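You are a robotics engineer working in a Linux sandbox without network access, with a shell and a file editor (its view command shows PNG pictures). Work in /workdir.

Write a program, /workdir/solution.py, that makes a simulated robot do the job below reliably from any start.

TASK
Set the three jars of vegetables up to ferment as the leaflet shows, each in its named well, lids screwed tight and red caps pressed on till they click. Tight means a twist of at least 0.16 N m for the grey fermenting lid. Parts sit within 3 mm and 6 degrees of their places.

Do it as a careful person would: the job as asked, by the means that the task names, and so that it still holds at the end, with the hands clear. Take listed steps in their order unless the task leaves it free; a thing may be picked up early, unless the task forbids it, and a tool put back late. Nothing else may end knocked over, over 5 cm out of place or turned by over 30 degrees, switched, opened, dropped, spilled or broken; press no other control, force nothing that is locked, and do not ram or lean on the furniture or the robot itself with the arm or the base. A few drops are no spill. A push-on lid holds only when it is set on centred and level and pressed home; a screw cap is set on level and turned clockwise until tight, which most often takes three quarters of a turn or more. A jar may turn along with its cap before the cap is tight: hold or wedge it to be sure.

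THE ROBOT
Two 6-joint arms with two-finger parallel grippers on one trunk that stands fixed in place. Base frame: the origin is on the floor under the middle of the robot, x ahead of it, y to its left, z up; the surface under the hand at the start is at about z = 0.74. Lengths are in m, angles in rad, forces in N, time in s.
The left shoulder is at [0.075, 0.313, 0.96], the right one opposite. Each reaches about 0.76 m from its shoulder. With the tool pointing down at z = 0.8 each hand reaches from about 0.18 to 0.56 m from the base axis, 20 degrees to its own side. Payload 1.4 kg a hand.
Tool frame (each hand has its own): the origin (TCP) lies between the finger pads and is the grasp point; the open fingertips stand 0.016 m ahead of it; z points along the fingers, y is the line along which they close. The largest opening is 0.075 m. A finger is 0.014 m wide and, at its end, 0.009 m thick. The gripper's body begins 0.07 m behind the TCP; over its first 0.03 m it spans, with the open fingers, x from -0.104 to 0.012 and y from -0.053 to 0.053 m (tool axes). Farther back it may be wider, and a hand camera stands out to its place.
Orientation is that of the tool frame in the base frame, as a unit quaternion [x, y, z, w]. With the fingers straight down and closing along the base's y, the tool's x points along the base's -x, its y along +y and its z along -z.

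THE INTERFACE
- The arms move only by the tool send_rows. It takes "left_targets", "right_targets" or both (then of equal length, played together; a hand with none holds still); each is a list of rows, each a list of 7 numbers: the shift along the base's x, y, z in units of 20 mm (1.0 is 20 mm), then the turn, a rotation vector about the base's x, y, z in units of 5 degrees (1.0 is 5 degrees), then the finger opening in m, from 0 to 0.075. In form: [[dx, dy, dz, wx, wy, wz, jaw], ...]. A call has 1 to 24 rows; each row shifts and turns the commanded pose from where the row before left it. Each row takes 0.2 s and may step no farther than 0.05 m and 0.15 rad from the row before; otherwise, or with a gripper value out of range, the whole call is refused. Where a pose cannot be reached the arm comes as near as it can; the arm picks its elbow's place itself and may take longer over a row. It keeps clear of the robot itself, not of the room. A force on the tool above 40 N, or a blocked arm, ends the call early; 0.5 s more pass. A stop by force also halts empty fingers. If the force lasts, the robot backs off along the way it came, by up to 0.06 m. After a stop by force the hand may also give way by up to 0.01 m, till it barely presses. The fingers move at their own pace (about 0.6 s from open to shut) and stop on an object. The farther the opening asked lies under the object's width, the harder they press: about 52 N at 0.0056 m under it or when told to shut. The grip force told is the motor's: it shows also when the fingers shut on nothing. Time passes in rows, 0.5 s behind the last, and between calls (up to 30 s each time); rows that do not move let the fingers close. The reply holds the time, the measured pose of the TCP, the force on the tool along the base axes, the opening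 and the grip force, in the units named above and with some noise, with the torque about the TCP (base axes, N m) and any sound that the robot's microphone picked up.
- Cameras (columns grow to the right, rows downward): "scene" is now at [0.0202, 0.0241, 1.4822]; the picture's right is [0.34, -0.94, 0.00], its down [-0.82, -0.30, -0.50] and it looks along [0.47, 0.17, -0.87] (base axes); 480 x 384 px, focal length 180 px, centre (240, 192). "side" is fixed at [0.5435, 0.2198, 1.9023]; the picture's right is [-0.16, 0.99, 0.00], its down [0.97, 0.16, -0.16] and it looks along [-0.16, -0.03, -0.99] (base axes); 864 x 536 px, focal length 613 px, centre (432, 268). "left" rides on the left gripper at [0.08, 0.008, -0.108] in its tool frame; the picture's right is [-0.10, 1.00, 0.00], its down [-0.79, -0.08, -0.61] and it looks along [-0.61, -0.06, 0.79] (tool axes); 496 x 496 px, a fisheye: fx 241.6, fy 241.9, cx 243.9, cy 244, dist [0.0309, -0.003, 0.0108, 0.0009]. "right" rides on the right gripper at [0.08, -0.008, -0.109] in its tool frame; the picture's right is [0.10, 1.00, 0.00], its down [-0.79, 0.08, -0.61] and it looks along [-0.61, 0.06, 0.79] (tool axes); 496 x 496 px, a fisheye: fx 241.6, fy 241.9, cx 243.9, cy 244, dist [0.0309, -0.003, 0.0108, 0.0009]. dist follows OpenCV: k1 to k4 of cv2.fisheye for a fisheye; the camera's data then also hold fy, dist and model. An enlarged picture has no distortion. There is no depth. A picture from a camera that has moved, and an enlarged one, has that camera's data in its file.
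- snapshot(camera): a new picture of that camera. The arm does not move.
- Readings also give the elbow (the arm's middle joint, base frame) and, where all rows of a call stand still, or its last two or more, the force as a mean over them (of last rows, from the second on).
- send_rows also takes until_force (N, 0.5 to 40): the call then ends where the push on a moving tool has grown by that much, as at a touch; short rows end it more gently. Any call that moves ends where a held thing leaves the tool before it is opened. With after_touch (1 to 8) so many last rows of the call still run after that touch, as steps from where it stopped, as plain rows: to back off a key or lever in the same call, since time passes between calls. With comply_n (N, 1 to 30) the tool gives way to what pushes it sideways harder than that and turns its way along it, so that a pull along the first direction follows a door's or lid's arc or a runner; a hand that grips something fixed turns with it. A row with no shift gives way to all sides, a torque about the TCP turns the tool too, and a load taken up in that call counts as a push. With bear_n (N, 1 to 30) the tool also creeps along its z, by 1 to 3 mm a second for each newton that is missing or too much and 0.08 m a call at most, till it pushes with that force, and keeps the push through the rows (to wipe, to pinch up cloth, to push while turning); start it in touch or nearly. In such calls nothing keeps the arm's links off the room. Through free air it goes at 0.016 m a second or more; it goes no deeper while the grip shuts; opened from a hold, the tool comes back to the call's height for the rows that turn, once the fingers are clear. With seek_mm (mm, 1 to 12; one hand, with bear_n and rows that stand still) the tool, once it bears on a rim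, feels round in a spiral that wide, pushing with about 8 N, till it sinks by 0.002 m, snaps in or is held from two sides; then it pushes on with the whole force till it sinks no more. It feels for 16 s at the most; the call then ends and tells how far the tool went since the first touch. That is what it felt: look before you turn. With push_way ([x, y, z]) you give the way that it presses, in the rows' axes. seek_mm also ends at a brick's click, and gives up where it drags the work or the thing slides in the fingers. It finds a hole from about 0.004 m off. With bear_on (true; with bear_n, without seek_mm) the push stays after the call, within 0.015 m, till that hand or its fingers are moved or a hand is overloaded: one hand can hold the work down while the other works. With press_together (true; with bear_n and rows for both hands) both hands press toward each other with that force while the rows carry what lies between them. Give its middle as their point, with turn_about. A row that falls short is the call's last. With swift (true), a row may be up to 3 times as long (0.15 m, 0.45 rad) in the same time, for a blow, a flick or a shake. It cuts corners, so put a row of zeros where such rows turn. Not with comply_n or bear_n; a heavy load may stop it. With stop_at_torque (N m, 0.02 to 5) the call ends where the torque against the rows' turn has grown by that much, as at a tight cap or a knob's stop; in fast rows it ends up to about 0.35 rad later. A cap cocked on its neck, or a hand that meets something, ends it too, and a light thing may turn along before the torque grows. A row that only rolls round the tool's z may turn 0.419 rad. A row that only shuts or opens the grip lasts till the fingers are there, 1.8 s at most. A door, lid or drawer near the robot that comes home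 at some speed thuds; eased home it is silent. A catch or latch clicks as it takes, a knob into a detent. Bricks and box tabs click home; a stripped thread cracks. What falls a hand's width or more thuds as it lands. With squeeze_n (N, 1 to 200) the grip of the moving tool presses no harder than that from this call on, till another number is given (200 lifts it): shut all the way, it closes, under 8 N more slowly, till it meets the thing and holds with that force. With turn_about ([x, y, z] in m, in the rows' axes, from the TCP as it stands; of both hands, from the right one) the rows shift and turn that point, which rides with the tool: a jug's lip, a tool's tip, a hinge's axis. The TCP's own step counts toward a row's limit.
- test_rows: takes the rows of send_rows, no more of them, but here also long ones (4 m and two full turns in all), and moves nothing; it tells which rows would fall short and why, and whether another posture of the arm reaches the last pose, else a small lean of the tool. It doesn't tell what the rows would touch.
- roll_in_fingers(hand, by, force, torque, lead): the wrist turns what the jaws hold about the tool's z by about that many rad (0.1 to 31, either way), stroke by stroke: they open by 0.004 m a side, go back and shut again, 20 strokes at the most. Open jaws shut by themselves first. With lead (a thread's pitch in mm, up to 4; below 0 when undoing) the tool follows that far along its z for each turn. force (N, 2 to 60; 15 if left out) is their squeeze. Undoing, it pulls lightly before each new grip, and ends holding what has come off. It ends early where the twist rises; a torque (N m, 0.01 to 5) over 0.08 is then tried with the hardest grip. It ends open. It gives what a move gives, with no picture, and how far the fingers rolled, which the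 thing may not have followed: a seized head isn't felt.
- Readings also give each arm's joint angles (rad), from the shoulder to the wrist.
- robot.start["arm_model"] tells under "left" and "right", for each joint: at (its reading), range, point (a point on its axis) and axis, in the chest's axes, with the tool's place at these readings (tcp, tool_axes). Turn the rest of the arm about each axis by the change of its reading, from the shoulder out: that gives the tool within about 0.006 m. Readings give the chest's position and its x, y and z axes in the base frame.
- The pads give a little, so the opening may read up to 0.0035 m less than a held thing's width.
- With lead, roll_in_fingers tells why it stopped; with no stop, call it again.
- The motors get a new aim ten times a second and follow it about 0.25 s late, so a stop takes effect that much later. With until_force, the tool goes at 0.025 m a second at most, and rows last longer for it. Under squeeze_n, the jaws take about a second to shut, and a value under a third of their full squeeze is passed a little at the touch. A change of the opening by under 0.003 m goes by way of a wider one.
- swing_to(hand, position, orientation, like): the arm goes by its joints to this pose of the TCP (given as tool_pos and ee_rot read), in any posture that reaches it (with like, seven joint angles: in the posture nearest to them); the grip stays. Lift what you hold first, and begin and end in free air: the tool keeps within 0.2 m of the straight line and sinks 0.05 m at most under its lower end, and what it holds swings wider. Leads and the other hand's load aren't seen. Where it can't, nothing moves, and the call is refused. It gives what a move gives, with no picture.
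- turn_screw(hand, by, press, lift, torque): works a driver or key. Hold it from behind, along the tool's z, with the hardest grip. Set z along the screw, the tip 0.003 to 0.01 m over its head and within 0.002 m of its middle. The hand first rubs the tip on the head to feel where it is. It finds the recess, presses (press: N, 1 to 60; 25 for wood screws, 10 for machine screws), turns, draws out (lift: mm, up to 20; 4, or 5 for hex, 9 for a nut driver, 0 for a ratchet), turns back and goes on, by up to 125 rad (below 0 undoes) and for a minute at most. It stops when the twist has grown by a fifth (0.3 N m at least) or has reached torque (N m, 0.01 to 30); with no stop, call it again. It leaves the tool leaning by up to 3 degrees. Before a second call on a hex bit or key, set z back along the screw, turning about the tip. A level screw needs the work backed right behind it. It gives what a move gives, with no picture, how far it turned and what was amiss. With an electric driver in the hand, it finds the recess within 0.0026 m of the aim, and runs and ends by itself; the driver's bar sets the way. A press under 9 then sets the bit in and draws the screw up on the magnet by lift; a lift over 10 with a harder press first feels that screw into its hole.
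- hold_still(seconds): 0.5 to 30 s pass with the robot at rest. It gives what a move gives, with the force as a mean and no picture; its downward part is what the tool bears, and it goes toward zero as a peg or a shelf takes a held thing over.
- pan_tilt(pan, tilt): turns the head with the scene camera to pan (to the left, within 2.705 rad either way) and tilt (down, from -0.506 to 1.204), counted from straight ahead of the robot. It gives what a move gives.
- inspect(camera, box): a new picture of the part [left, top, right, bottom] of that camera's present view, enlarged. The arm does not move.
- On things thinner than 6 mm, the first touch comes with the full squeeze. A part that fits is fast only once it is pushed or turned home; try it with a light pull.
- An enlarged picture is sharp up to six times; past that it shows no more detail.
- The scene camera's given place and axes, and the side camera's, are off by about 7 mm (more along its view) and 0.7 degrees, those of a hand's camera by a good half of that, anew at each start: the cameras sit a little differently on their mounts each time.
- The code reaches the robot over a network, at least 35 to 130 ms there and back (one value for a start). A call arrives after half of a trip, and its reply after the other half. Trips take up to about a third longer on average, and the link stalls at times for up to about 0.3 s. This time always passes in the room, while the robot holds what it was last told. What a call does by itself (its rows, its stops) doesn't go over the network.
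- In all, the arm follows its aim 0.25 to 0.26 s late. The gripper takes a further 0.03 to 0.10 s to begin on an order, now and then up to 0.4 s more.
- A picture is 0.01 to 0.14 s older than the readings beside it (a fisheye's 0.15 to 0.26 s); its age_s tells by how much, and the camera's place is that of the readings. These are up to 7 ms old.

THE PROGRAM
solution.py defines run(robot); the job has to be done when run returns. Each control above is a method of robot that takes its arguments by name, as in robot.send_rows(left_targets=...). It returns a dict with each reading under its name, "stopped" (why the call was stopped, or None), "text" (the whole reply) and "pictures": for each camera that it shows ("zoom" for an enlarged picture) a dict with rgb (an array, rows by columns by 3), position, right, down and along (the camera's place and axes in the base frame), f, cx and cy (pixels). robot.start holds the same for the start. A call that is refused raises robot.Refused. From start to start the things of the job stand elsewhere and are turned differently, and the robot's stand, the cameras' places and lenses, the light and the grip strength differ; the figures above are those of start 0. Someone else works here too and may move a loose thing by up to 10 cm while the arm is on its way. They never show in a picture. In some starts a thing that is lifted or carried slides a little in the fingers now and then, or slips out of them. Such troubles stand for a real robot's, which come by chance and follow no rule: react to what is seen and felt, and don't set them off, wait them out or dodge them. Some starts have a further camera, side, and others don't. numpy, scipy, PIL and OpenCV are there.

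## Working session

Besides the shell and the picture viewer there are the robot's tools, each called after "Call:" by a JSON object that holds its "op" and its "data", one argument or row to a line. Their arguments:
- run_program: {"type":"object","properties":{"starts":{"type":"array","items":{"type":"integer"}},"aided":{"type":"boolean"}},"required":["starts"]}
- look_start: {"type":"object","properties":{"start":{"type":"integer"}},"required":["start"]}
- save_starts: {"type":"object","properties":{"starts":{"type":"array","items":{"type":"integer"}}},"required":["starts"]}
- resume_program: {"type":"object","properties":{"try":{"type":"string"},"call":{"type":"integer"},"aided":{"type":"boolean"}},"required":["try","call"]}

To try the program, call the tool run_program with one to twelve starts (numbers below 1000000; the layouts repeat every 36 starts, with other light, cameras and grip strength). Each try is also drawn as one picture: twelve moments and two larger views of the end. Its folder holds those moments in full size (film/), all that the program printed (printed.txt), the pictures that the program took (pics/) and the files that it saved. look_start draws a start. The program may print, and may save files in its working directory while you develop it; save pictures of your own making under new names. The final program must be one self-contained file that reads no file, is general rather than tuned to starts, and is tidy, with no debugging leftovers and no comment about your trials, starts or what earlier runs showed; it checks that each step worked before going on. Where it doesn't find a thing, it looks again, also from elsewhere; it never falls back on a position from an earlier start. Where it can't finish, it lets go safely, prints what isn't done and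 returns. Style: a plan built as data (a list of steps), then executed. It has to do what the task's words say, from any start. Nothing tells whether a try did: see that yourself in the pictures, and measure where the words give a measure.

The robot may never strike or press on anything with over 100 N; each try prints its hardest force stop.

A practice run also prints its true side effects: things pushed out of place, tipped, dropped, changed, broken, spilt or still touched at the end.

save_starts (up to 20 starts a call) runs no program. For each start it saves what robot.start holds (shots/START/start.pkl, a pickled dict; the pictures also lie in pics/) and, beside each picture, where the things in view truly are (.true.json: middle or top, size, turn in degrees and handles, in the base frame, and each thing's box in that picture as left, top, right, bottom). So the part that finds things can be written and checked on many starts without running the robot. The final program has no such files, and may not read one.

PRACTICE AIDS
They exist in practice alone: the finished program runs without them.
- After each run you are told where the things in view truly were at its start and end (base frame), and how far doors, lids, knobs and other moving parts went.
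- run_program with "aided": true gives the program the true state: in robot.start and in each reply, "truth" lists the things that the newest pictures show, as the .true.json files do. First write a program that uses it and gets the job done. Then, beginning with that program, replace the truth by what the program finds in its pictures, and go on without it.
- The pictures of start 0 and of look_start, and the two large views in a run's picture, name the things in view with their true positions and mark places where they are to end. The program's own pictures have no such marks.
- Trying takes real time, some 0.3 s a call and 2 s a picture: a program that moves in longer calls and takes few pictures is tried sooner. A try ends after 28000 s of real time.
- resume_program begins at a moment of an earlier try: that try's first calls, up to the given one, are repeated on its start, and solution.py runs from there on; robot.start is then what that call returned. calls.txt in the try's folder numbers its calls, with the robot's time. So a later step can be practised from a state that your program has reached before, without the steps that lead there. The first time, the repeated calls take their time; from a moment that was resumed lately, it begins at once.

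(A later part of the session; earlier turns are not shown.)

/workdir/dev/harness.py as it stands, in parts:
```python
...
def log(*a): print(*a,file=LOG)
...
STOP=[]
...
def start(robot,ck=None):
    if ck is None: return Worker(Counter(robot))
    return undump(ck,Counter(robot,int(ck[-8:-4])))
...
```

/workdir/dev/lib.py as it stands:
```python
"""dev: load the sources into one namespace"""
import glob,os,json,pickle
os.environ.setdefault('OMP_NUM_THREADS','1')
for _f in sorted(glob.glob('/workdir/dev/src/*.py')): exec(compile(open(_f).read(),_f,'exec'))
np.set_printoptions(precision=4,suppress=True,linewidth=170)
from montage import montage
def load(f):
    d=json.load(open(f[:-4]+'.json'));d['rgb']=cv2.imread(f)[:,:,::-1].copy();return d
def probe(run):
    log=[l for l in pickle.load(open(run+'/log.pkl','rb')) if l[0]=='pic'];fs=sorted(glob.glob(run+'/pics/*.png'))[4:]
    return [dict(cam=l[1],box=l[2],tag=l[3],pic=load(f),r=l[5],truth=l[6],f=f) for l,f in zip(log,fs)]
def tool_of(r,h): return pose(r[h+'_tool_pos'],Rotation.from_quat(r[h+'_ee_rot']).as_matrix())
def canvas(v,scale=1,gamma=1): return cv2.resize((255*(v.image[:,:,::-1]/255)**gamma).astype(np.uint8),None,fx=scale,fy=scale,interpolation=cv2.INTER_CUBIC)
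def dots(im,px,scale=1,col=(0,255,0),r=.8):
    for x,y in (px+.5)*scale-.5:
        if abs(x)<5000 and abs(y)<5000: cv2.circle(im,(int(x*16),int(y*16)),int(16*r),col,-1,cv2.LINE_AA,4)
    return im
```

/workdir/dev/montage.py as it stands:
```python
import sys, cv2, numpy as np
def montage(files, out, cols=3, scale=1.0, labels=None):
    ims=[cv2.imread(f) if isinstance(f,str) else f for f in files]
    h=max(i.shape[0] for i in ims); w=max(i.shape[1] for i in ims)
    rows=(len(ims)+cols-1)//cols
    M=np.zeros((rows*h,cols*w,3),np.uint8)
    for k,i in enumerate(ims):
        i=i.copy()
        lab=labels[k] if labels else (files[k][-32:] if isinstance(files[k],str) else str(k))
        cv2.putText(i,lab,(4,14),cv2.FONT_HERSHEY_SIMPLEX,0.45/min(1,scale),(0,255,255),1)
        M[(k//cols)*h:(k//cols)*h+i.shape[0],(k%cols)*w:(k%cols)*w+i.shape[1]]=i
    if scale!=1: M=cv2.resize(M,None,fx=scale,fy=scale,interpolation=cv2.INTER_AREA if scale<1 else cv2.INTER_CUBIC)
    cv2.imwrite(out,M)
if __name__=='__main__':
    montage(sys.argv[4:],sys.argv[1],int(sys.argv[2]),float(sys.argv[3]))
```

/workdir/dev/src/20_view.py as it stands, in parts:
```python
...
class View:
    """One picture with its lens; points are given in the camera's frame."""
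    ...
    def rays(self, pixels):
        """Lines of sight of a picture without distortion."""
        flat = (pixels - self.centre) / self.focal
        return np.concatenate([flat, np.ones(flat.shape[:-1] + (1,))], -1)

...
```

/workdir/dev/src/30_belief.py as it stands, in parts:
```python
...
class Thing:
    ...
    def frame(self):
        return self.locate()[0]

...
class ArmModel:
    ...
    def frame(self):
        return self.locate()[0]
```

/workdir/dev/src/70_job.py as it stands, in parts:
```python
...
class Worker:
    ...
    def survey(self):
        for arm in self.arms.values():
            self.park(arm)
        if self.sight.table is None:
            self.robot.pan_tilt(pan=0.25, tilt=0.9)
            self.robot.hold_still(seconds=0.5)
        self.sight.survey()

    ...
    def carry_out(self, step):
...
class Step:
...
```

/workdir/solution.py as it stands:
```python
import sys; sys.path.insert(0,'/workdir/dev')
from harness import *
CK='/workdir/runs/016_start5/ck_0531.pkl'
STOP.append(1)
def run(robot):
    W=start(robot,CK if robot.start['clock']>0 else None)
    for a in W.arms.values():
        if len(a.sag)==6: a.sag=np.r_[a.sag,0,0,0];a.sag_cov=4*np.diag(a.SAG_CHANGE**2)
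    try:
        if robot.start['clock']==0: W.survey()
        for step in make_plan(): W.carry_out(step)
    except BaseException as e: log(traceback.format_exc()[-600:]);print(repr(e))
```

View /workdir/runs/017_start5/film.png

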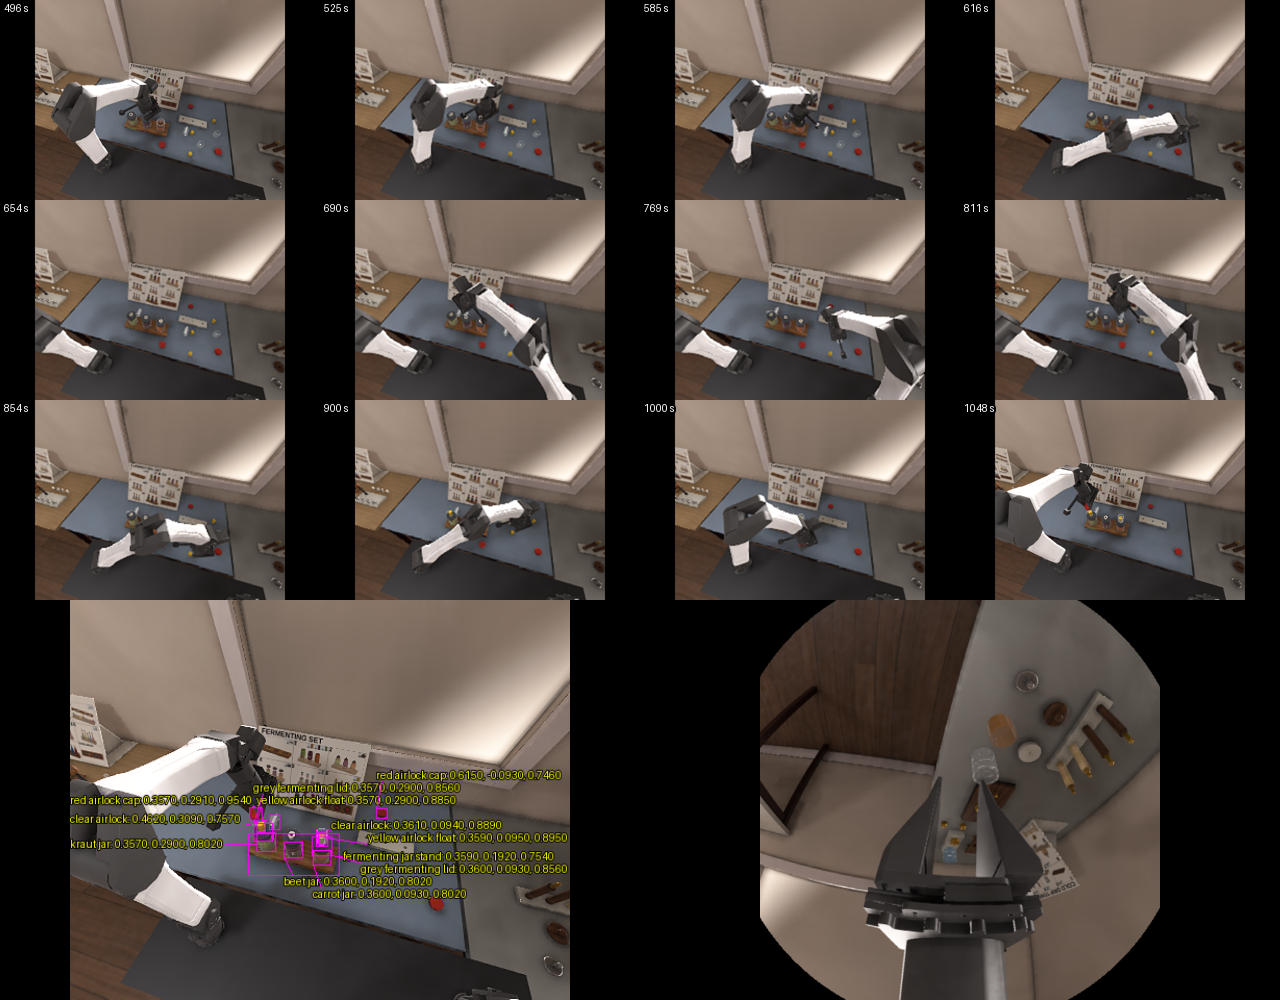

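```bash
cd /workdir; ls runs/017_start5/film runs/016_start5/film; python - <<'E'
import cv2,glob,numpy as np
rows=[]
for r in ['016','017']:
    fs=sorted(glob.glob(f'runs/{r}_start5/film/*'))
    ims=[cv2.resize(cv2.imread(f)[150:290,150:350],None,fx=1.6,fy=1.6) for f in fs if cv2.imread(f).shape[0]==384][4:12]
    ims+= [0*ims[0]]*(8-len(ims))
    rows+= [np.hstack(ims[:4]),np.hstack(ims[4:8])]
cv2.imwrite('dev/m.png',np.vstack(rows))
E
sed -n '340,350p;525,535p' runs/017_start5/calls.txt | cut -c1-150;echo; sed -n '340,350p;525,535p' runs/016_start5/calls.txt | cut -c1-150
```

```text
runs/016_start5/film:
00_300s.png
01_339s.png
02_377s.png
03_423s.png
04_474s.png
05_530s.png
06_620s.png
07_690s.png
08_770s.png
09_854s.png
10_947s.png
11_1001s.png

runs/017_start5/film:
00_496s.png
01_525s.png
02_585s.png
03_616s.png
04_654s.png
05_690s.png
06_769s.png
07_811s.png
08_854s.png
09_900s.png
10_1000s.png
11_1048s.png
340 593.7 s send_rows
341 595.7 s send_rows
342 597.7 s send_rows
343 599.1 s send_rows
344 600.6 s send_rows
345 603.2 s send_rows
346 603.5 s inspect
347 609.8 s send_rows
348 609.9 s snapshot
349 611.3 s inspect
350 612.6 s send_rows
525 927.1 s send_rows
526 928.2 s send_rows
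527 929.2 s send_rows
528 930.2 s send_rows
529 931.5 s send_rows
530 934.1 s send_rows
531 934.2 s inspect
532 939.1 s send_rows
533 944.9 s send_rows
534 946.5 s send_rows
535 946.6 s snapshot

340 593.9 s send_rows
341 595.9 s send_rows
342 597.9 s send_rows
343 599.3 s send_rows
344 600.3 s send_rows
345 602.9 s send_rows
346 603.3 s inspect
347 609.6 s send_rows
348 609.7 s snapshot
349 611.1 s inspect
350 612.4 s send_rows
525 927.4 s send_rows
526 928.5 s send_rows
527 929.5 s send_rows
528 930.5 s send_rows
529 931.5 s send_rows
530 934.1 s send_rows
531 934.2 s inspect
532 940.7 s send_rows
533 946.5 s send_rows
534 947.5 s send_rows
535 947.6 s snapshotTraceback (most recent call last):
  File "<stdin>", line 6, in <module>
IndexError: list index out of range
```

View /workdir/dev/m.png

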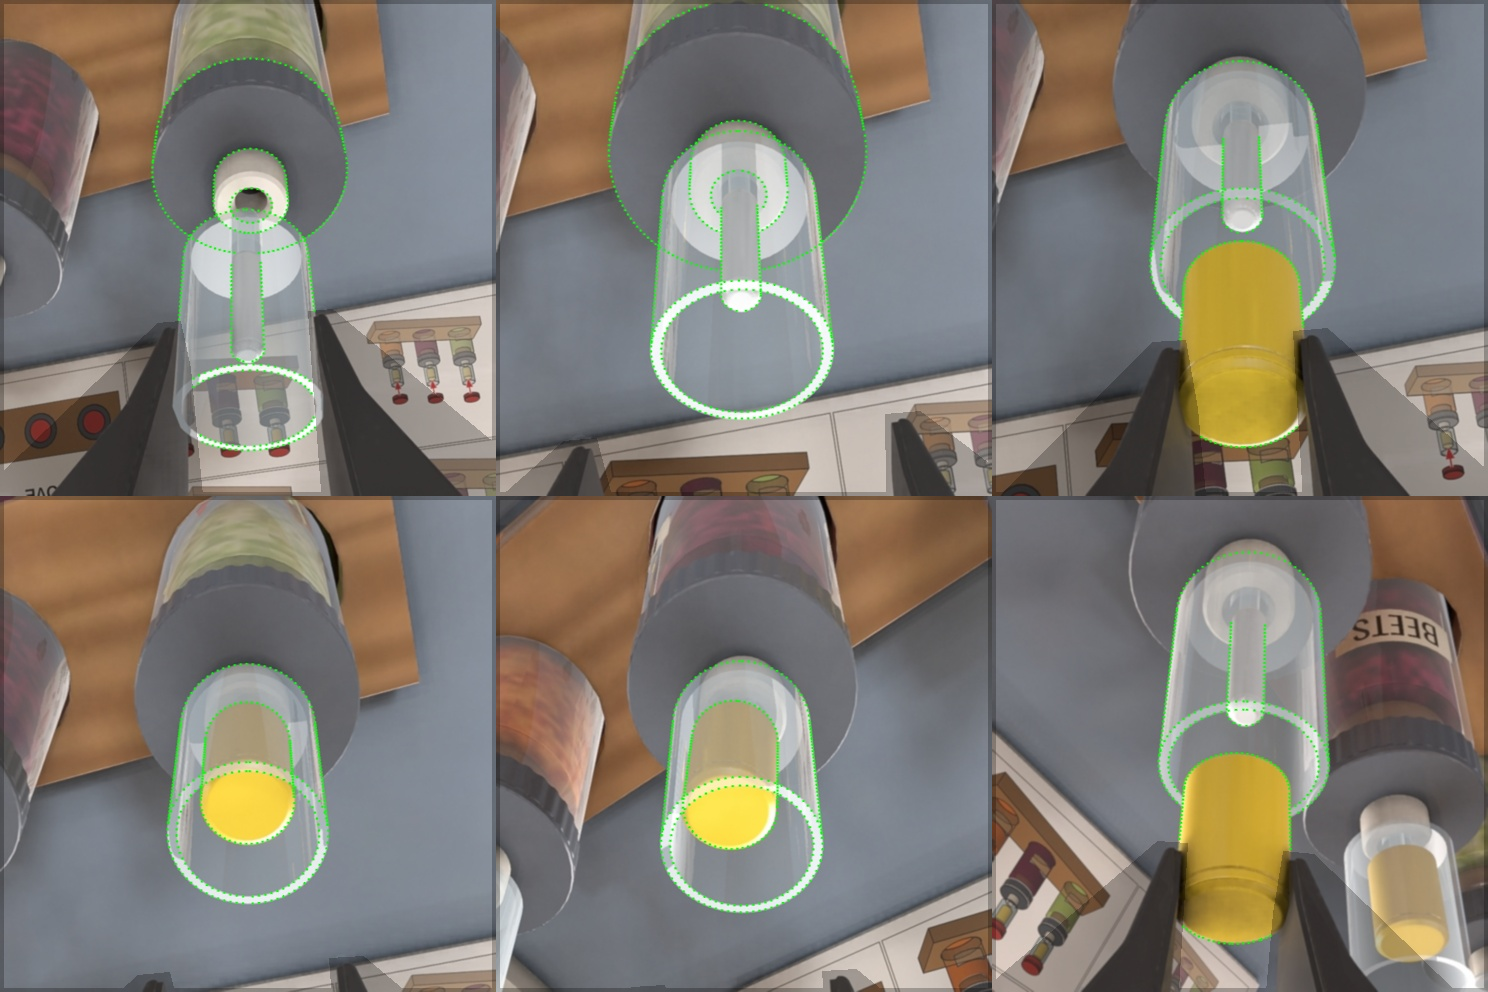

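```bash
cd /workdir; python - <<'E'
import cv2,glob,numpy as np
fs=['016_start5/film/08_770s.png','016_start5/film/09_854s.png','016_start5/film/10_947s.png','017_start5/film/06_769s.png','017_start5/film/08_854s.png','017_start5/film/09_900s.png']
ims=[]
for f in fs:
    im=cv2.imread('runs/'+f);h,w=im.shape[:2];ims.append(cv2.resize(im[int(.4*h):int(.8*h),int(.3*w):int(.7*w)],(480,384),interpolation=cv2.INTER_CUBIC))
print(h,w)
cv2.imwrite('dev/m.png',np.vstack([np.hstack(ims[:3]),np.hstack(ims[3:])]))
E
```

```text
400 640
```

View /workdir/dev/m.png

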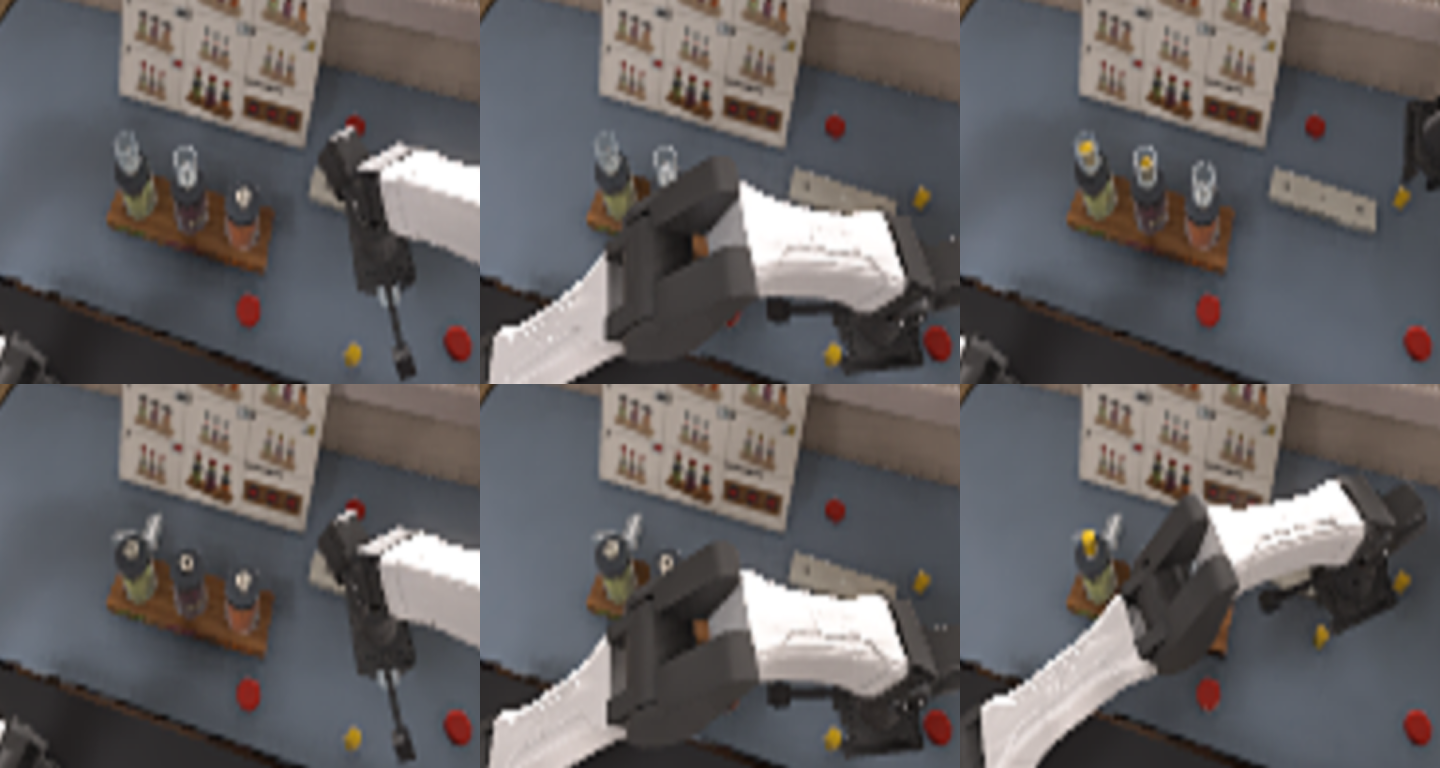

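```bash
cd /workdir/dev
cat > x1.py <<'E'
import sys; sys.path.insert(0,'/workdir/dev')
from harness import *
STOP.append(1)
def run(robot):
    W=start(robot)
    try:
        W.survey()
        veg=max(VEGETABLES,key=lambda v:W.sight.one('well',v).frame[1,3])
        for kind in PARTS:
            if kind!='weight': W.carry_out(Step(kind,veg))
        log(W.robot.last['text'])
    except BaseException as e: log(traceback.format_exc()[-600:]);print(repr(e))
E
cp x1.py ../solution.py
```

```text
(no output)
```

Call:
{"op": "run_program", "data": {
  "starts": [0,1,2,3],
  "aided": true
}}

```text
start 0: the program ran to its end; ended at 302 s after 170 calls; force stops 0; side effects: ferment cap0 is still touched; picture: runs/018_start0/film.png
truly, at the start (base frame, m): fermenting jar stand middle [0.338, 0.232, 0.754], turned -90.0 degrees; kraut jar middle [0.372, 0.684, 0.792], turned 65.0 degrees; stoneware weight middle [0.375, 0.594, 0.755], turned 148.0 degrees; clear airlock middle [0.309, -0.095, 0.774], turned 45.0 degrees; yellow airlock float middle [0.397, -0.249, 0.755], turned -13.0 degrees; beet jar middle [0.522, 0.399, 0.792], turned 68.0 degrees; stoneware weight middle [0.289, 0.529, 0.755], turned 125.0 degrees; clear airlock middle [0.316, -0.159, 0.774], turned 129.0 degrees; yellow airlock float middle [0.432, 0.127, 0.755], turned -102.0 degrees; carrot jar middle [0.642, 0.575, 0.792], turned 41.0 degrees; stoneware weight middle [0.468, 0.557, 0.755], turned 64.0 degrees; clear airlock middle [0.573, -0.242, 0.774], turned -21.0 degrees; yellow airlock float middle [0.588, -0.035, 0.755], turned -3.0 degrees; grey fermenting lid middle [0.413, 0.455, 0.754], turned 118.0 degrees; red airlock cap middle [0.383, -0.057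, 0.746], turned -39.0 degrees; grey fermenting lid middle [0.499, 0.284, 0.754], turned -137.0 degrees
truly, at the end (base frame, m): fermenting jar stand middle [0.338, 0.232, 0.754], turned -90.0 degrees; kraut jar middle [0.336, 0.332, 0.802], turned -24.0 degrees; stoneware weight middle [0.375, 0.594, 0.755], turned 148.0 degrees; clear airlock middle [0.336, 0.332, 0.889], turned 111.0 degrees; yellow airlock float middle [0.397, -0.249, 0.755], turned -13.0 degrees; beet jar middle [0.522, 0.399, 0.792], turned 68.0 degrees; stoneware weight middle [0.289, 0.529, 0.755], turned 125.0 degrees; clear airlock middle [0.316, -0.159, 0.774], turned 129.0 degrees; yellow airlock float middle [0.339, 0.332, 0.895], turned -70.0 degrees; carrot jar middle [0.642, 0.575, 0.792], turned 41.0 degrees; stoneware weight middle [0.468, 0.557, 0.755], turned 64.0 degrees; clear airlock middle [0.573, -0.242, 0.774], turned -21.0 degrees; yellow airlock float middle [0.588, -0.035, 0.755], turned -3.0 degrees; grey fermenting lid middle [0.413, 0.455, 0.754], turned 118.0 degrees; red airlock cap middle [0.337, 0.332, 0.92], turned 17.0 degrees; grey fermenting lid middle [0.336, 0.332, 0.856], turned -171.0 degrees
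lid for the kraut: the jar is not where it was
lid for the kraut: the jar is not where it was
lid for the kraut: the jar is not where it was
lid for the kraut: the jar is not where it was
KeyboardInterrupt()

start 1: the program ran to its end; ended at 292 s after 158 calls; force stops 0; side effects: ferment cap1 is still touched; picture: runs/018_start1/film.png
truly, at the start (base frame, m): fermenting jar stand middle [0.37, 0.265, 0.754], turned -90.0 degrees; kraut jar middle [0.449, 0.627, 0.792], turned 95.0 degrees; stoneware weight middle [0.424, 0.702, 0.755], turned -159.0 degrees; clear airlock middle [0.657, -0.016, 0.774], turned -82.0 degrees; yellow airlock float middle [0.49, 0.318, 0.755], turned 17.0 degrees; beet jar middle [0.383, 0.525, 0.792], turned 171.0 degrees; stoneware weight middle [0.291, 0.534, 0.755], turned 131.0 degrees; clear airlock middle [0.4, -0.2, 0.774], turned 3.0 degrees; yellow airlock float middle [0.468, -0.134, 0.755], turned -5.0 degrees; carrot jar middle [0.539, 0.713, 0.792], turned 138.0 degrees; stoneware weight middle [0.348, 0.642, 0.755], turned -25.0 degrees; clear airlock middle [0.342, -0.116, 0.774], turned 47.0 degrees; yellow airlock float middle [0.566, -0.199, 0.755], turned 170.0 degrees; grey fermenting lid middle [0.492, 0.444, 0.754], turned 9.0 degrees; red airlock cap middle [0.469, 0.251, 0.746], turned -18.0 degrees; grey fermenting lid middle [0.601, 0.603, 0.754], turned -46.0 degrees
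truly, at the end (base frame, m): fermenting jar stand middle [0.37, 0.265, 0.754], turned -90.0 degrees; kraut jar middle [0.371, 0.365, 0.802], turned 49.0 degrees; stoneware weight middle [0.424, 0.702, 0.755], turned -159.0 degrees; clear airlock middle [0.657, -0.016, 0.774], turned -82.0 degrees; yellow airlock float middle [0.372, 0.365, 0.895], turned 27.0 degrees; beet jar middle [0.383, 0.525, 0.792], turned 171.0 degrees; stoneware weight middle [0.291, 0.534, 0.755], turned 131.0 degrees; clear airlock middle [0.4, -0.2, 0.774], turned 3.0 degrees; yellow airlock float middle [0.468, -0.134, 0.755], turned -5.0 degrees; carrot jar middle [0.539, 0.713, 0.792], turned 138.0 degrees; stoneware weight middle [0.348, 0.642, 0.755], turned -25.0 degrees; clear airlock middle [0.371, 0.365, 0.889], turned 118.0 degrees; yellow airlock float middle [0.566, -0.199, 0.755], turned 170.0 degrees; grey fermenting lid middle [0.492, 0.444, 0.754], turned 9.0 degrees; red airlock cap middle [0.469, 0.251, 0.746], turned -18.0 degrees; grey fermenting lid middle [0.601, 0.603, 0.754], turned -46.0 degrees
KeyboardInterrupt()

start 2: the program ran to its end; ended at 273 s after 134 calls; force stops 0; side effects: none; picture: runs/018_start2/film.png
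truly, at the start (base frame, m): fermenting jar stand middle [0.317, 0.197, 0.754], turned -92.0 degrees; kraut jar middle [0.445, 0.501, 0.792], turned -134.0 degrees; stoneware weight middle [0.418, 0.619, 0.755], turned -17.0 degrees; clear airlock middle [0.561, -0.223, 0.774], turned 111.0 degrees; yellow airlock float middle [0.234, 0.207, 0.755], turned -167.0 degrees; beet jar middle [0.533, 0.493, 0.792], turned -176.0 degrees; stoneware weight middle [0.64, 0.567, 0.755], turned 136.0 degrees; clear airlock middle [0.327, -0.274, 0.774], turned 175.0 degrees; yellow airlock float middle [0.409, -0.004, 0.755], turned 115.0 degrees; carrot jar middle [0.257, 0.587, 0.792], turned 81.0 degrees; stoneware weight middle [0.337, 0.424, 0.755], turned 76.0 degrees; clear airlock middle [0.27, -0.191, 0.774], turned -90.0 degrees; yellow airlock float middle [0.26, 0.012, 0.755], turned 112.0 degrees; grey fermenting lid middle [0.449, 0.281, 0.754], turned -73.0 degrees; red airlock cap middle [0.307, -0.063, 0.746], turned -65.0 degrees; grey fermenting lid middle [0.426, 0.195, 0.754], turned 85.0 degrees
truly, at the end (base frame, m): fermenting jar stand middle [0.317, 0.197, 0.754], turned -92.0 degrees; kraut jar middle [0.32, 0.298, 0.802], turned 155.0 degrees; stoneware weight middle [0.418, 0.619, 0.755], turned -17.0 degrees; clear airlock middle [0.561, -0.223, 0.774], turned 111.0 degrees; yellow airlock float middle [0.234, 0.207, 0.755], turned -167.0 degrees; beet jar middle [0.533, 0.493, 0.792], turned -176.0 degrees; stoneware weight middle [0.64, 0.567, 0.755], turned 136.0 degrees; clear airlock middle [0.327, -0.274, 0.774], turned 175.0 degrees; yellow airlock float middle [0.409, -0.004, 0.755], turned 115.0 degrees; carrot jar middle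 [0.257, 0.587, 0.792], turned 81.0 degrees; stoneware weight middle [0.337, 0.424, 0.755], turned 76.0 degrees; clear airlock middle [0.32, 0.298, 0.889], turned -24.0 degrees; yellow airlock float middle [0.26, 0.012, 0.755], turned 112.0 degrees; grey fermenting lid middle [0.449, 0.281, 0.754], turned -73.0 degrees; red airlock cap middle [0.307, -0.063, 0.746], turned -65.0 degrees; grey fermenting lid middle [0.426, 0.195, 0.754], turned 85.0 degrees
KeyboardInterrupt()

start 3: the program ran to its end; ended at 310 s after 168 calls; force stops 0; side effects: ferment cap1 is still touched; picture: runs/018_start3/film.png
truly, at the start (base frame, m): fermenting jar stand middle [0.317, 0.125, 0.754], turned -89.0 degrees; kraut jar middle [0.331, 0.601, 0.792], turned 139.0 degrees; stoneware weight middle [0.398, 0.396, 0.755], turned 26.0 degrees; clear airlock middle [0.264, -0.323, 0.774], turned -114.0 degrees; yellow airlock float middle [0.642, -0.121, 0.755], turned -20.0 degrees; beet jar middle [0.283, 0.511, 0.792], turned -2.0 degrees; stoneware weight middle [0.248, 0.35, 0.755], turned -6.0 degrees; clear airlock middle [0.511, -0.363, 0.774], turned 25.0 degrees; yellow airlock float middle [0.591, -0.159, 0.755], turned -63.0 degrees; carrot jar middle [0.607, 0.459, 0.792], turned 26.0 degrees; stoneware weight middle [0.51, 0.545, 0.755], turned 119.0 degrees; clear airlock middle [0.271, -0.217, 0.774], turned -17.0 degrees; yellow airlock float middle [0.539, -0.155, 0.755], turned 67.0 degrees; grey fermenting lid middle [0.486, 0.412, 0.754], turned 8.0 degrees; red airlock cap middle [0.346, -0.075, 0.746], turned 91.0 degrees; grey fermenting lid middle [0.456, 0.125, 0.754], turned 84.0 degrees
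truly, at the end (base frame, m): fermenting jar stand middle [0.317, 0.125, 0.754], turned -89.0 degrees; kraut jar middle [0.314, 0.227, 0.802], turned 30.0 degrees; stoneware weight middle [0.398, 0.396, 0.755], turned 26.0 degrees; clear airlock middle [0.264, -0.323, 0.774], turned -114.0 degrees; yellow airlock float middle [0.642, -0.121, 0.755], turned -20.0 degrees; beet jar middle [0.283, 0.511, 0.792], turned -2.0 degrees; stoneware weight middle [0.248, 0.35, 0.755], turned -6.0 degrees; clear airlock middle [0.511, -0.363, 0.774], turned 25.0 degrees; yellow airlock float middle [0.315, 0.228, 0.895], turned -13.0 degrees; carrot jar middle [0.607, 0.459, 0.792], turned 26.0 degrees; stoneware weight middle [0.51, 0.545, 0.755], turned 119.0 degrees; clear airlock middle [0.313, 0.227, 0.889], turned 33.0 degrees; yellow airlock float middle [0.539, -0.155, 0.755], turned 67.0 degrees; grey fermenting lid middle [0.314, 0.227, 0.856], turned -66.0 degrees; red airlock cap middle [0.346, -0.075, 0.746], turned 91.0 degrees; grey fermenting lid middle [0.456, 0.125, 0.754], turned 84.0 degrees
KeyboardInterrupt()
```

```bash
cd /workdir; for s in 0 1 3; do echo == $s; sed -n '/STEP cap/,$p' runs/018_start$s/log.txt | grep -v '^ *File\|\^\^' | tail -22 | cut -c1-190; done; echo == 2; grep -B8 TROUBLE runs/018_start2/log.txt | cut -c1-200
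```

```text
== 0
  look 157 cap:0.96 flo:0.76 lid:0.73 wel:0.88 wel:1.00 sta:0.93 wei:0.65 wel:0.98 lid:0.76 wei:0.72 wei:0.73 lid:0.82 cap:0.99 air:0.71 
  look 158 air:0.76[-0.4 0.1 1.1] cap:0.97[-0.6 -0.1 0.8]  air-true[-3.8 -0.7 1.8] lean 0.1/0 cap*-true[-3.3 -0.8 2.0] lean 0.5/1
  drv 159 l n6 at[330.1 331.2 947.4] miss[0.6 0.2 -0.7] F[0.2 0.8 2.0] Tz -0.03 w 39.1  
  look 160 air:0.88[-0.9 -0.9 1.3] cap:0.94[-0.1 -0.0 0.2]  air-true[-3.9 -0.7 1.9] lean 0.1/0 cap*-true[-3.9 -1.1 0.5] lean 0.2/1
  drv 161 l n1 at[328.9 332.0 947.9] miss[-0.4 0.9 -0.3] F[2.1 0.1 -1.1] Tz -0.01 w 39.1  
  drv 162 l n2 at[330.4 331.0 940.2] miss[0.4 -0.1 -0.2] F[-0.9 0.4 0.4] Tz -0.01 w 39.1 p0  foot 920.8 true 336 331 926 16 1
  drv 163 l n5 at[329.8 331.6 940.8] miss[0.4 0.6 0.5] F[2.3 0.3 0.6] Tz -0.00 w 39.1 p0  foot 921.4 true 336 331 926 17 1
  drv 164 l n3 at[327.0 330.9 937.5] miss[-2.8 -0.7 -3.4] F[-0.6 -0.2 0.9] Tz -0.02 w 39.1 p8  foot 918.1 true 334 331 923 17 0
   TEXT 165 heard: snap
  drv 165 l n3 at[327.9 330.8 934.2] miss[0.9 -0.1 -3.3] F[1.3 0.7 4.2] Tz 0.02 w 39.1 p14  foot 914.8 true 335 332 921 17 0
  drv 166 l n3 at[327.9 331.6 932.1] miss[0.0 0.8 -2.1] F[-1.3 -0.3 20.9] Tz -0.02 w 39.1 p20  foot 912.7 true 335 332 920 17 1
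  drv 167 l n3 at[326.3 330.7 928.6] miss[-1.6 -0.9 -3.6] F[-0.8 1.4 24.9] Tz -0.02 w 39.1 p26  foot 909.2 true 335 332 920 17 1
  drv 168 l n3 at[326.3 330.7 926.9] miss[-0.0 0.0 -1.7] F[-0.4 -0.2 36.5] Tz -0.04 w 39.1 p32  foot 907.5 true 336 332 920 17 0
  drv 169 l n1 at[330.0 330.6 932.8] miss[3.7 -0.1 6.1] F[-0.1 1.1 15.6] Tz 0.02 w 39.1 p0  foot 913.5 true 337 332 920 17 0
  drv 170 l n1 at[330.3 331.0 934.1] miss[0.3 0.4 1.3] F[-0.8 -0.4 4.7] Tz 0.04 w 39.1 p0  foot 914.8 true 337 332 920 17 0
TROUBLE Trouble('the cap does not click') at ['advance', 'fit', 'press_home']
    return old(s,step)
    self.advance(step)
    old=getattr(cls,name);setattr(cls,name,lambda s,*a,**k:f(old,s,*a,**k))
    if STOP and not isinstance(e,Moved): raise KeyboardInterrupt
KeyboardInterrupt

== 1
  look 145 cap:0.95 flo:0.90 lid:0.83 wel:0.86 wel:1.00 jar:0.86 sta:0.98 wei:0.60 wel:1.00 cap:1.00 lid:0.94 wei:0.81 air:0.83 
  look 146 air:0.90[0.1 -0.1 0.2] cap:0.98[-0.5 0.0 0.8]  air-true[-2.3 -9.0 0.4] lean 0.2/0
  drv 147 l n7 at[367.8 355.0 955.0] miss[1.7 -0.9 3.1] F[2.2 1.5 0.6] Tz -0.03 w 39.3  
  look 148 air:0.92[0.3 -2.2 0.1] cap:0.91[-0.2 0.0 0.3]  air-true[-2.3 -9.0 0.4] lean 0.3/0
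  drv 149 l n1 at[366.9 356.3 952.3] miss[0.4 0.5 0.5] F[-1.6 -0.5 -0.5] Tz 0.02 w 39.3  
  drv 150 l n3 at[367.2 355.8 944.5] miss[-0.0 0.0 0.5] F[-0.6 0.0 0.0] Tz -0.02 w 39.3 p0  foot 920.0 true []
  drv 151 l n8 at[367.2 356.5 945.1] miss[0.9 0.9 1.4] F[0.3 0.0 -1.0] Tz 0.05 w 39.3 p0  foot 920.7 true []
  drv 152 l n3 at[366.3 356.9 942.3] miss[-0.9 0.4 -3.0] F[-1.0 0.2 -0.4] Tz 0.05 w 39.3 p8  foot 917.8 true []
   TEXT 153 heard: snap
  drv 153 l n3 at[365.8 356.9 938.0] miss[-0.5 0.1 -4.3] F[0.8 0.9 9.1] Tz -0.00 w 39.3 p14  foot 913.6 true []
  drv 154 l n3 at[365.2 357.0 936.5] miss[-0.6 0.1 -1.5] F[0.4 0.3 21.6] Tz -0.01 w 39.3 p20  foot 912.1 true []
  drv 155 l n3 at[363.9 356.8 934.3] miss[-1.3 -0.2 -2.2] F[-0.9 -0.8 25.2] Tz 0.00 w 39.3 p26  foot 909.9 true []
  drv 156 l n3 at[362.9 356.5 930.7] miss[-1.0 -0.3 -3.7] F[-1.1 -1.2 30.0] Tz 0.01 w 39.3 p32  foot 906.2 true []
  drv 157 l n1 at[364.6 357.7 936.8] miss[1.7 1.3 6.4] F[0.7 -0.8 17.0] Tz -0.01 w 39.3 p0  foot 912.4 true []
  drv 158 l n1 at[365.3 358.1 938.5] miss[0.7 0.5 1.8] F[0.7 -0.5 2.2] Tz -0.01 w 39.3 p0  foot 914.1 true []
TROUBLE Trouble('the cap does not click') at ['advance', 'fit', 'press_home']
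    return old(s,step)
    self.advance(step)
    old=getattr(cls,name);setattr(cls,name,lambda s,*a,**k:f(old,s,*a,**k))
    if STOP and not isinstance(e,Moved): raise KeyboardInterrupt
KeyboardInterrupt

== 3
  drv 155 l n28 at[304.9 228.6 968.4] miss[-1.2 0.6 0.3] F[2.0 -1.3 1.4] Tz -0.03 w 38.8  
  look 156 cap:0.83 flo:0.49[2.4 1.1 -1.7] lid:0.78 wel:0.86 wei:0.84 wel:1.00 sta:0.86 wei:0.83 wel:1.00 lid:0.70 lid:0.77 cap:1.00 air:0.80 
  look 157 air:0.90[0.0 -0.0 -0.0] cap:0.96[-0.5 0.3 0.7]  air-true[-5.4 1.0 0.4] lean 0.0/0
  drv 158 l n5 at[307.0 227.7 946.4] miss[0.8 -0.7 -0.2] F[-0.4 -0.4 0.3] Tz 0.00 w 38.8  
  look 159 air:0.94[0.2 -0.4 -1.0] cap:0.94[-0.2 0.1 0.2]  air-true[-5.3 0.9 0.3] lean 0.0/0
  drv 160 l n3 at[307.7 228.7 938.7] miss[0.7 0.5 0.3] F[-1.4 0.1 -0.3] Tz 0.00 w 38.8 p0  foot 919.6 true []
  drv 161 l n7 at[306.5 228.0 939.1] miss[0.2 -0.4 0.8] F[1.9 -0.6 1.6] Tz 0.01 w 38.8 p0  foot 920.1 true []
  drv 162 l n3 at[304.2 228.3 937.1] miss[-2.3 0.3 -2.2] F[0.1 -0.1 0.6] Tz 0.02 w 38.8 p8  foot 918.1 true []
   TEXT 163 heard: snap
  drv 163 l n3 at[304.7 227.8 933.5] miss[0.5 -0.5 -3.6] F[1.7 -0.4 4.7] Tz -0.01 w 38.8 p14  foot 914.5 true []
  drv 164 l n3 at[304.4 227.8 931.7] miss[-0.3 -0.1 -1.8] F[-1.1 0.6 20.6] Tz 0.02 w 38.8 p20  foot 912.7 true []
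  drv 165 l n3 at[302.9 228.1 928.9] miss[-1.5 0.3 -3.1] F[-0.2 0.6 22.3] Tz -0.02 w 38.8 p26  foot 909.8 true []
  drv 166 l n3 at[301.9 228.4 926.9] miss[-1.0 0.3 -2.1] F[-0.9 0.4 34.0] Tz -0.00 w 38.8 p32  foot 907.8 true []
  drv 167 l n1 at[305.4 227.2 932.4] miss[3.5 -1.2 6.0] F[-1.6 1.6 17.4] Tz -0.00 w 38.8 p0  foot 913.4 true []
  drv 168 l n1 at[306.0 227.4 933.7] miss[0.6 0.2 1.4] F[-1.4 0.2 4.1] Tz 0.00 w 38.8 p0  foot 914.7 true []
TROUBLE Trouble('the cap does not click') at ['advance', 'fit', 'press_home']
    return old(s,step)
    self.advance(step)
    old=getattr(cls,name);setattr(cls,name,lambda s,*a,**k:f(old,s,*a,**k))
    if STOP and not isinstance(e,Moved): raise KeyboardInterrupt
KeyboardInterrupt

== 2
  drv 127 l n23 at[213.8 215.9 858.7] miss[-14.2 18.0 79.8] F[2.3 -0.4 -0.7] Tz 0.03 w 41.1  
   TEXT 129 left hand out of reach, approached as far as the arm can: row 2 (row 2: the arm would meet the robot's body; short by 0.005 m and 0.017 rad)
  drv 129 l n22 at[192.0 226.1 851.6] miss[-10.7 13.3 110.2] F[-1.5 0.4 0.8] Tz 0.03 w 41.1  
   TEXT 130 left hand out of reach, approached as far as the arm can: row 1 (row 1: the arm would meet the robot's body; short by 0.018 m and 0.035 rad)
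   TEXT 131 left hand out of reach, approached as far as the arm can: row 1 (row 1: the arm would meet the robot's body; short by 0.004 m and 0.0 rad)
  drv 131 l n24 at[192.2 226.5 851.7] miss[-22.5 22.2 98.0] F[-0.7 0.7 0.3] Tz 0.03 w 41.1  
  drv 133 l n24 at[192.4 221.9 850.6] miss[-22.1 17.6 96.9] F[-1.4 0.4 1.7] Tz 0.02 w 41.1  
  grip 134 (0.0,) -> 0.0 f 30.5 moved[0.6 -0.7 -0.9]
TROUBLE Trouble('the fingers shut to 0.0000 m on the float') at ['advance', 'pick', 'take_up']
```

```bash
cd /workdir; sed -n '/STEP float/,$p' runs/018_start2/log.txt | head -16 | cut -c1-220; grep -A14 'STEP lid' runs/018_start0/log.txt | head -40 | cut -c1-200; cd dev; python - <<'E'
from lib import *
v=View(load('../start0/pics/000_side.png'))
for z in (.86,.88,.9,.92):
    r=v.rays(np.array([[107,98],[575,178],[597,35],[135,0],[107,106],[572,188]]))@v.told[:3,:3].T
    print(z,(v.told[:3,3]+r*((z-v.told[2,3])/r[:,2:]))[:,:2].round(3).tolist())
s=pickle.load(open('../shots/0/start.pkl','rb'));print(s.keys());print(s['arm_model']['left'])
E
```

```text
STEP float for the kraut call 110 cpu 45 wall 436
PICK float left at[229.9 197.7 755.1] cost 0.12 tilt 10 spot None
   TEXT 111 left hand out of reach, approached as far as the arm can: row 13 (row 13: the arm would meet the robot's body; short by 0.016 m and 0.035 rad)
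  drv 111 l n23 at[223.4 229.2 911.4] miss[-3.8 33.0 95.5] F[1.3 0.8 0.3] Tz 0.01 w 41.1  
  look 112 lid:0.77 flo:0.88 wel:0.79 wel:1.00 sta:0.82 wei:0.75 wel:0.99 flo:0.96 lid:0.79 cap:1.00 
  look 113 flo:0.93[-0.1 0.5 -0.0]  flo-true[-4.2 -9.3 0.1] lean 0.1/0
   TEXT 115 left hand out of reach, approached as far as the arm can: row 2 (row 2: the arm would meet the robot's body; short by 0.005 m and 0.0 rad)
  drv 115 l n22 at[218.7 232.7 918.5] miss[-8.7 36.3 102.5] F[0.9 1.2 0.3] Tz -0.02 w 41.1  
   TEXT 117 left hand out of reach, approached as far as the arm can: row 11 (row 11: the arm would meet the robot's body; short by 0.006 m and 0.035 rad)
  drv 117 l n27 at[175.3 252.7 889.3] miss[-10.5 33.1 109.7] F[0.8 0.8 1.5] Tz -0.02 w 41.1  
   TEXT 118 left hand out of reach, approached as far as the arm can: row 6 (row 6: joint 4 at its end (1 is at the shoulder); short by 0.015 m and 0.017 rad)
  drv 119 l n29 at[166.3 259.3 906.6] miss[-18.3 51.4 143.6] F[-0.2 0.1 1.4] Tz -0.00 w 41.1  
   TEXT 120 left hand out of reach, approached as far as the arm can: row 5 (row 5: joint 4 at its end (1 is at the shoulder); short by 0.015 m and 0.017 rad)
   TEXT 121 left hand out of reach, approached as far as the arm can: row 13 (row 13: the arm would meet the robot's body; short by 0.003 m and 0.017 rad)
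  drv 121 l n34 at[168.4 256.5 895.2] miss[10.5 25.4 147.1] F[0.1 0.4 0.0] Tz -0.01 w 41.1  
   TEXT 122 left hand out of reach, approached as far as the arm can: row 5 (row 5: joint 4 at its end (1 is at the shoulder); short by 0.011 m and 0.035 rad)
STEP lid for the kraut call 43 cpu 34 wall 185
PICK lid left at[494.6 282.5 753.9] cost 0.02 tilt 15 spot None
  drv 44 l n15 at[491.4 281.9 803.7] miss[-0.0 -0.9 0.7] F[-3.7 -0.1 -0.5] Tz -0.05 w 72.6  
  look 45 sta:0.99 lid:0.88 jar:0.71 flo:0.97 lid:0.89 cap:0.96 jar:0.66 flo:0.88 
  look 46 lid:0.83[-0.3 0.0 0.4]  lid-true[-4.3 -1.5 -0.0] lean 0.0/0
  drv 47 l n7 at[492.6 284.4 761.9] miss[0.7 1.9 0.1] F[-1.0 0.3 1.3] Tz 0.02 w 72.6  
  look 48 lid:0.77[0.1 1.5 0.1]  lid-true[-4.3 -1.5 0.0] lean 0.1/0
  drv 49 l n1 at[494.6 281.6 760.2] miss[2.6 -1.1 0.4] F[-1.8 0.6 0.4] Tz -0.03 w 72.6  
  drv 50 l n1 at[492.8 282.8 760.1] miss[0.8 0.3 0.4] F[3.5 -1.0 2.0] Tz 0.01 w 72.6  
  grip 51 (0.0,) -> 58.1 f 51.9 moved[-0.1 0.2 0.2]
  drv 52 l n5 at[492.0 282.7 783.4] miss[-0.7 -0.4 -1.9] F[0.5 0.8 -2.0] Tz -0.01 w 58.1  
  drv 53 l n18 at[330.5 331.3 901.4] miss[-0.3 0.9 0.7] F[0.1 -0.3 0.8] Tz 0.04 w 58.1  
  look 54 lid:0.86 wel:0.76 wel:1.00 sta:0.90 wei:0.67 wel:0.98 lid:0.78 flo:0.98 wei:0.79 wei:0.83 lid:0.84 cap:0.99 cap:0.99 
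  look 55 lid:0.90[-0.5 -0.0 0.6]  jar-true[-4.9 -1.6 0.8] lean 0.1/0 lid*-true[-4.0 -1.2 0.4] lean 0.0/0
TROUBLE Moved('the jar is not where it was') at ['advance', 'fit', 'check_round']
STEP lid for the kraut call 55 cpu 38 wall 225
  drv 56 l n2 at[330.7 330.0 899.6] miss[-0.1 0.0 0.4] F[-0.5 0.8 0.4] Tz -0.02 w 58.1  
  look 57 lid:0.86 wel:0.85 wel:1.00 sta:0.87 wel:0.95 wei:0.71 lid:0.80 flo:0.99 wei:0.81 lid:0.83 wei:0.83 cap:0.99 
  look 58 lid:0.89[-0.2 0.0 0.3]  jar-true[-4.9 -1.6 0.7] lean 0.1/0 lid*-true[-3.8 -1.5 0.5] lean 0.3/0
TROUBLE Moved('the jar is not where it was') at ['advance', 'fit', 'check_round']
STEP lid for the kraut call 58 cpu 39 wall 235
  drv 59 l n2 at[330.9 330.5 899.5] miss[0.0 0.5 0.3] F[0.6 -0.2 -0.3] Tz 0.00 w 58.1  
  look 60 lid:0.85 wel:0.87 wel:1.00 sta:0.84 wei:0.71 wel:0.94 lid:0.78 flo:0.99 wei:0.76 lid:0.81 wei:0.82 cap:0.99 
  look 61 lid:0.88[-0.2 0.0 0.2]  jar-true[-4.9 -1.6 0.7] lean 0.1/0 lid*-true[-3.8 -1.3 1.2] lean 0.2/0
TROUBLE Moved('the jar is not where it was') at ['advance', 'fit', 'check_round']
STEP lid for the kraut call 61 cpu 41 wall 244
  drv 62 l n2 at[330.9 330.7 899.4] miss[0.1 0.7 0.2] F[1.2 -0.4 0.1] Tz 0.06 w 58.1  
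  look 63 lid:0.85 wel:0.82 wel:1.00 sta:0.86 wel:0.92 wei:0.70 lid:0.78 flo:0.99 wei:0.79 lid:0.83 wei:0.81 cap:0.99 
  look 64 lid:0.88[-0.1 0.0 0.1]  jar-true[-4.9 -1.6 0.7] lean 0.1/0 lid*-true[-3.7 -1.2 1.2] lean 0.3/0
TROUBLE Moved('the jar is not where it was') at ['advance', 'fit', 'check_round']
STEP lid for the kraut call 64 cpu 43 wall 253
  drv 65 l n2 at[331.1 330.2 899.3] miss[0.2 0.1 0.1] F[0.7 -0.5 -0.3] Tz 0.01 w 58.1  
  look 66 lid:0.85 wel:0.84 wel:1.00 sta:0.85 wel:0.98 wei:0.69 lid:0.79 flo:0.94 wei:0.78 lid:0.82 wei:0.82 cap:0.99 
  look 67 jar:0.46[0.9 0.8 -0.2] lid:0.88[-0.2 0.0 0.2]  jar-true[-4.7 -1.3 0.7] lean 0.1/0 lid*-true[-3.8 -1.8 1.1] lean 0.2/0
  drv 68 l n5 at[331.4 330.5 878.3] miss[0.2 0.0 0.1] F[-0.1 0.6 0.5] Tz 0.05 w 58.1  
  look 69 lid:0.88[-0.1 0.0 0.1]  jar-true[-4.7 -1.3 0.7] lean 0.1/0 lid*-true[-4.3 -1.4 0.1] lean 0.1/0
  drv 70 l n3 at[333.0 330.4 868.0] miss[1.0 -0.0 -0.2] F[-2.7 0.4 -0.3] Tz -0.03 w 58.1 p0  foot 849.0 true 339 332 862 -129 2 jar 338 332 802 18 0
  drv 71 l n7 at[330.7 330.5 865.9] miss[-0.5 0.1 1.7] F[1.6 1.5 2.9] Tz 0.05 w 58.1 p0  foot 847.0 true 337 332 860 -129 0 jar 336 332 803 18 0
  drv 72 l n3 at[329.8 329.7 865.4] miss[-0.9 -0.8 -0.5] F[-0.7 0.7 6.3] Tz -0.00 w 58.1 p8  foot 846.5 true 336 332 860 -129 0 jar 336 332 803 18 0
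  drv 73 l n1 at[330.3 329.6 865.9] miss[0.5 -0.2 0.5] F[-1.3 0.5 3.1] Tz -0.03 w 58.1 p0  foot 847.0 true 336 332 860 -129 0 jar 336 332 803 18 0
0.86 [[0.165, -0.437], [0.176, 0.415], [-0.102, 0.421], [-0.031, -0.434], [0.18, -0.433], [0.195, 0.413]]
0.88 [[0.173, -0.424], [0.183, 0.412], [-0.09, 0.417], [-0.02, -0.421], [0.187, -0.421], [0.201, 0.409]]
0.9 [[0.18, -0.412], [0.19, 0.408], [-0.077, 0.413], [-0.009, -0.409], [0.194, -0.408], [0.208, 0.405]]
0.92 [[0.187, -0.399], [0.197, 0.404], [-0.065, 0.409], [0.002, -0.396], [0.201, -0.396], [0.215, 0.401]]
dict_keys(['stopped', 'text', 'clock', 'left_tool_pos', 'left_ee_rot', 'left_wrist_force', 'left_torque', 'left_grip_width', 'left_finger_force', 'left_joint angles', 'left_elbow', 'right_tool_pos', 'right_ee_rot', 'right_wrist_force', 'right_torque', 'right_grip_width', 'right_finger_force', 'right_joint angles', 'right_elbow', 'chest position', 'chest axes', 'head pan, tilt', 'pictures', 'arm_model'])
{'at': [-0.71087, 0.07871, 0.0, 1.72718, 1.3371, 1.57952, -0.70092], 'range': [[-2.58309, 3.01942], [-1.53589, 2.05949], [0.0, 0.0], [0.03491, 3.05433], [-1.53589, 1.53589], [0.03491, 3.10669], [-2.05949, 2.05949]], 'point': [[0.06, 0.3, -0.0409], [0.0752, 0.313, 0.0], [0.0752, 0.313, 0.0], [0.0909, 0.3266, 0.2632], [0.2821, 0.4911, 0.2645], [0.3119, 0.5169, 0.1904], [0.2817, 0.4913, 0.1552]], 'axis': [[0.0, 0.0, -1.0], [-0.6524, 0.7578, 0.0], [0.0, 0.0, 0.0], [-0.6524, 0.7578, 0.0], [-0.6524, 0.7578, 0.0], [0.7578, 0.6524, -0.0013], [0.0067, -0.0057, 1.0]], 'slides': [False, False, False, False, False, False, False], 'tcp': [0.2369, 0.4916, 0.0245], 'tool_axes': [[-0.9999, -0.0099, 0.0066], [-0.0099, 0.9999, 0.0058], [-0.0067, 0.0057, -1.0]]}
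```

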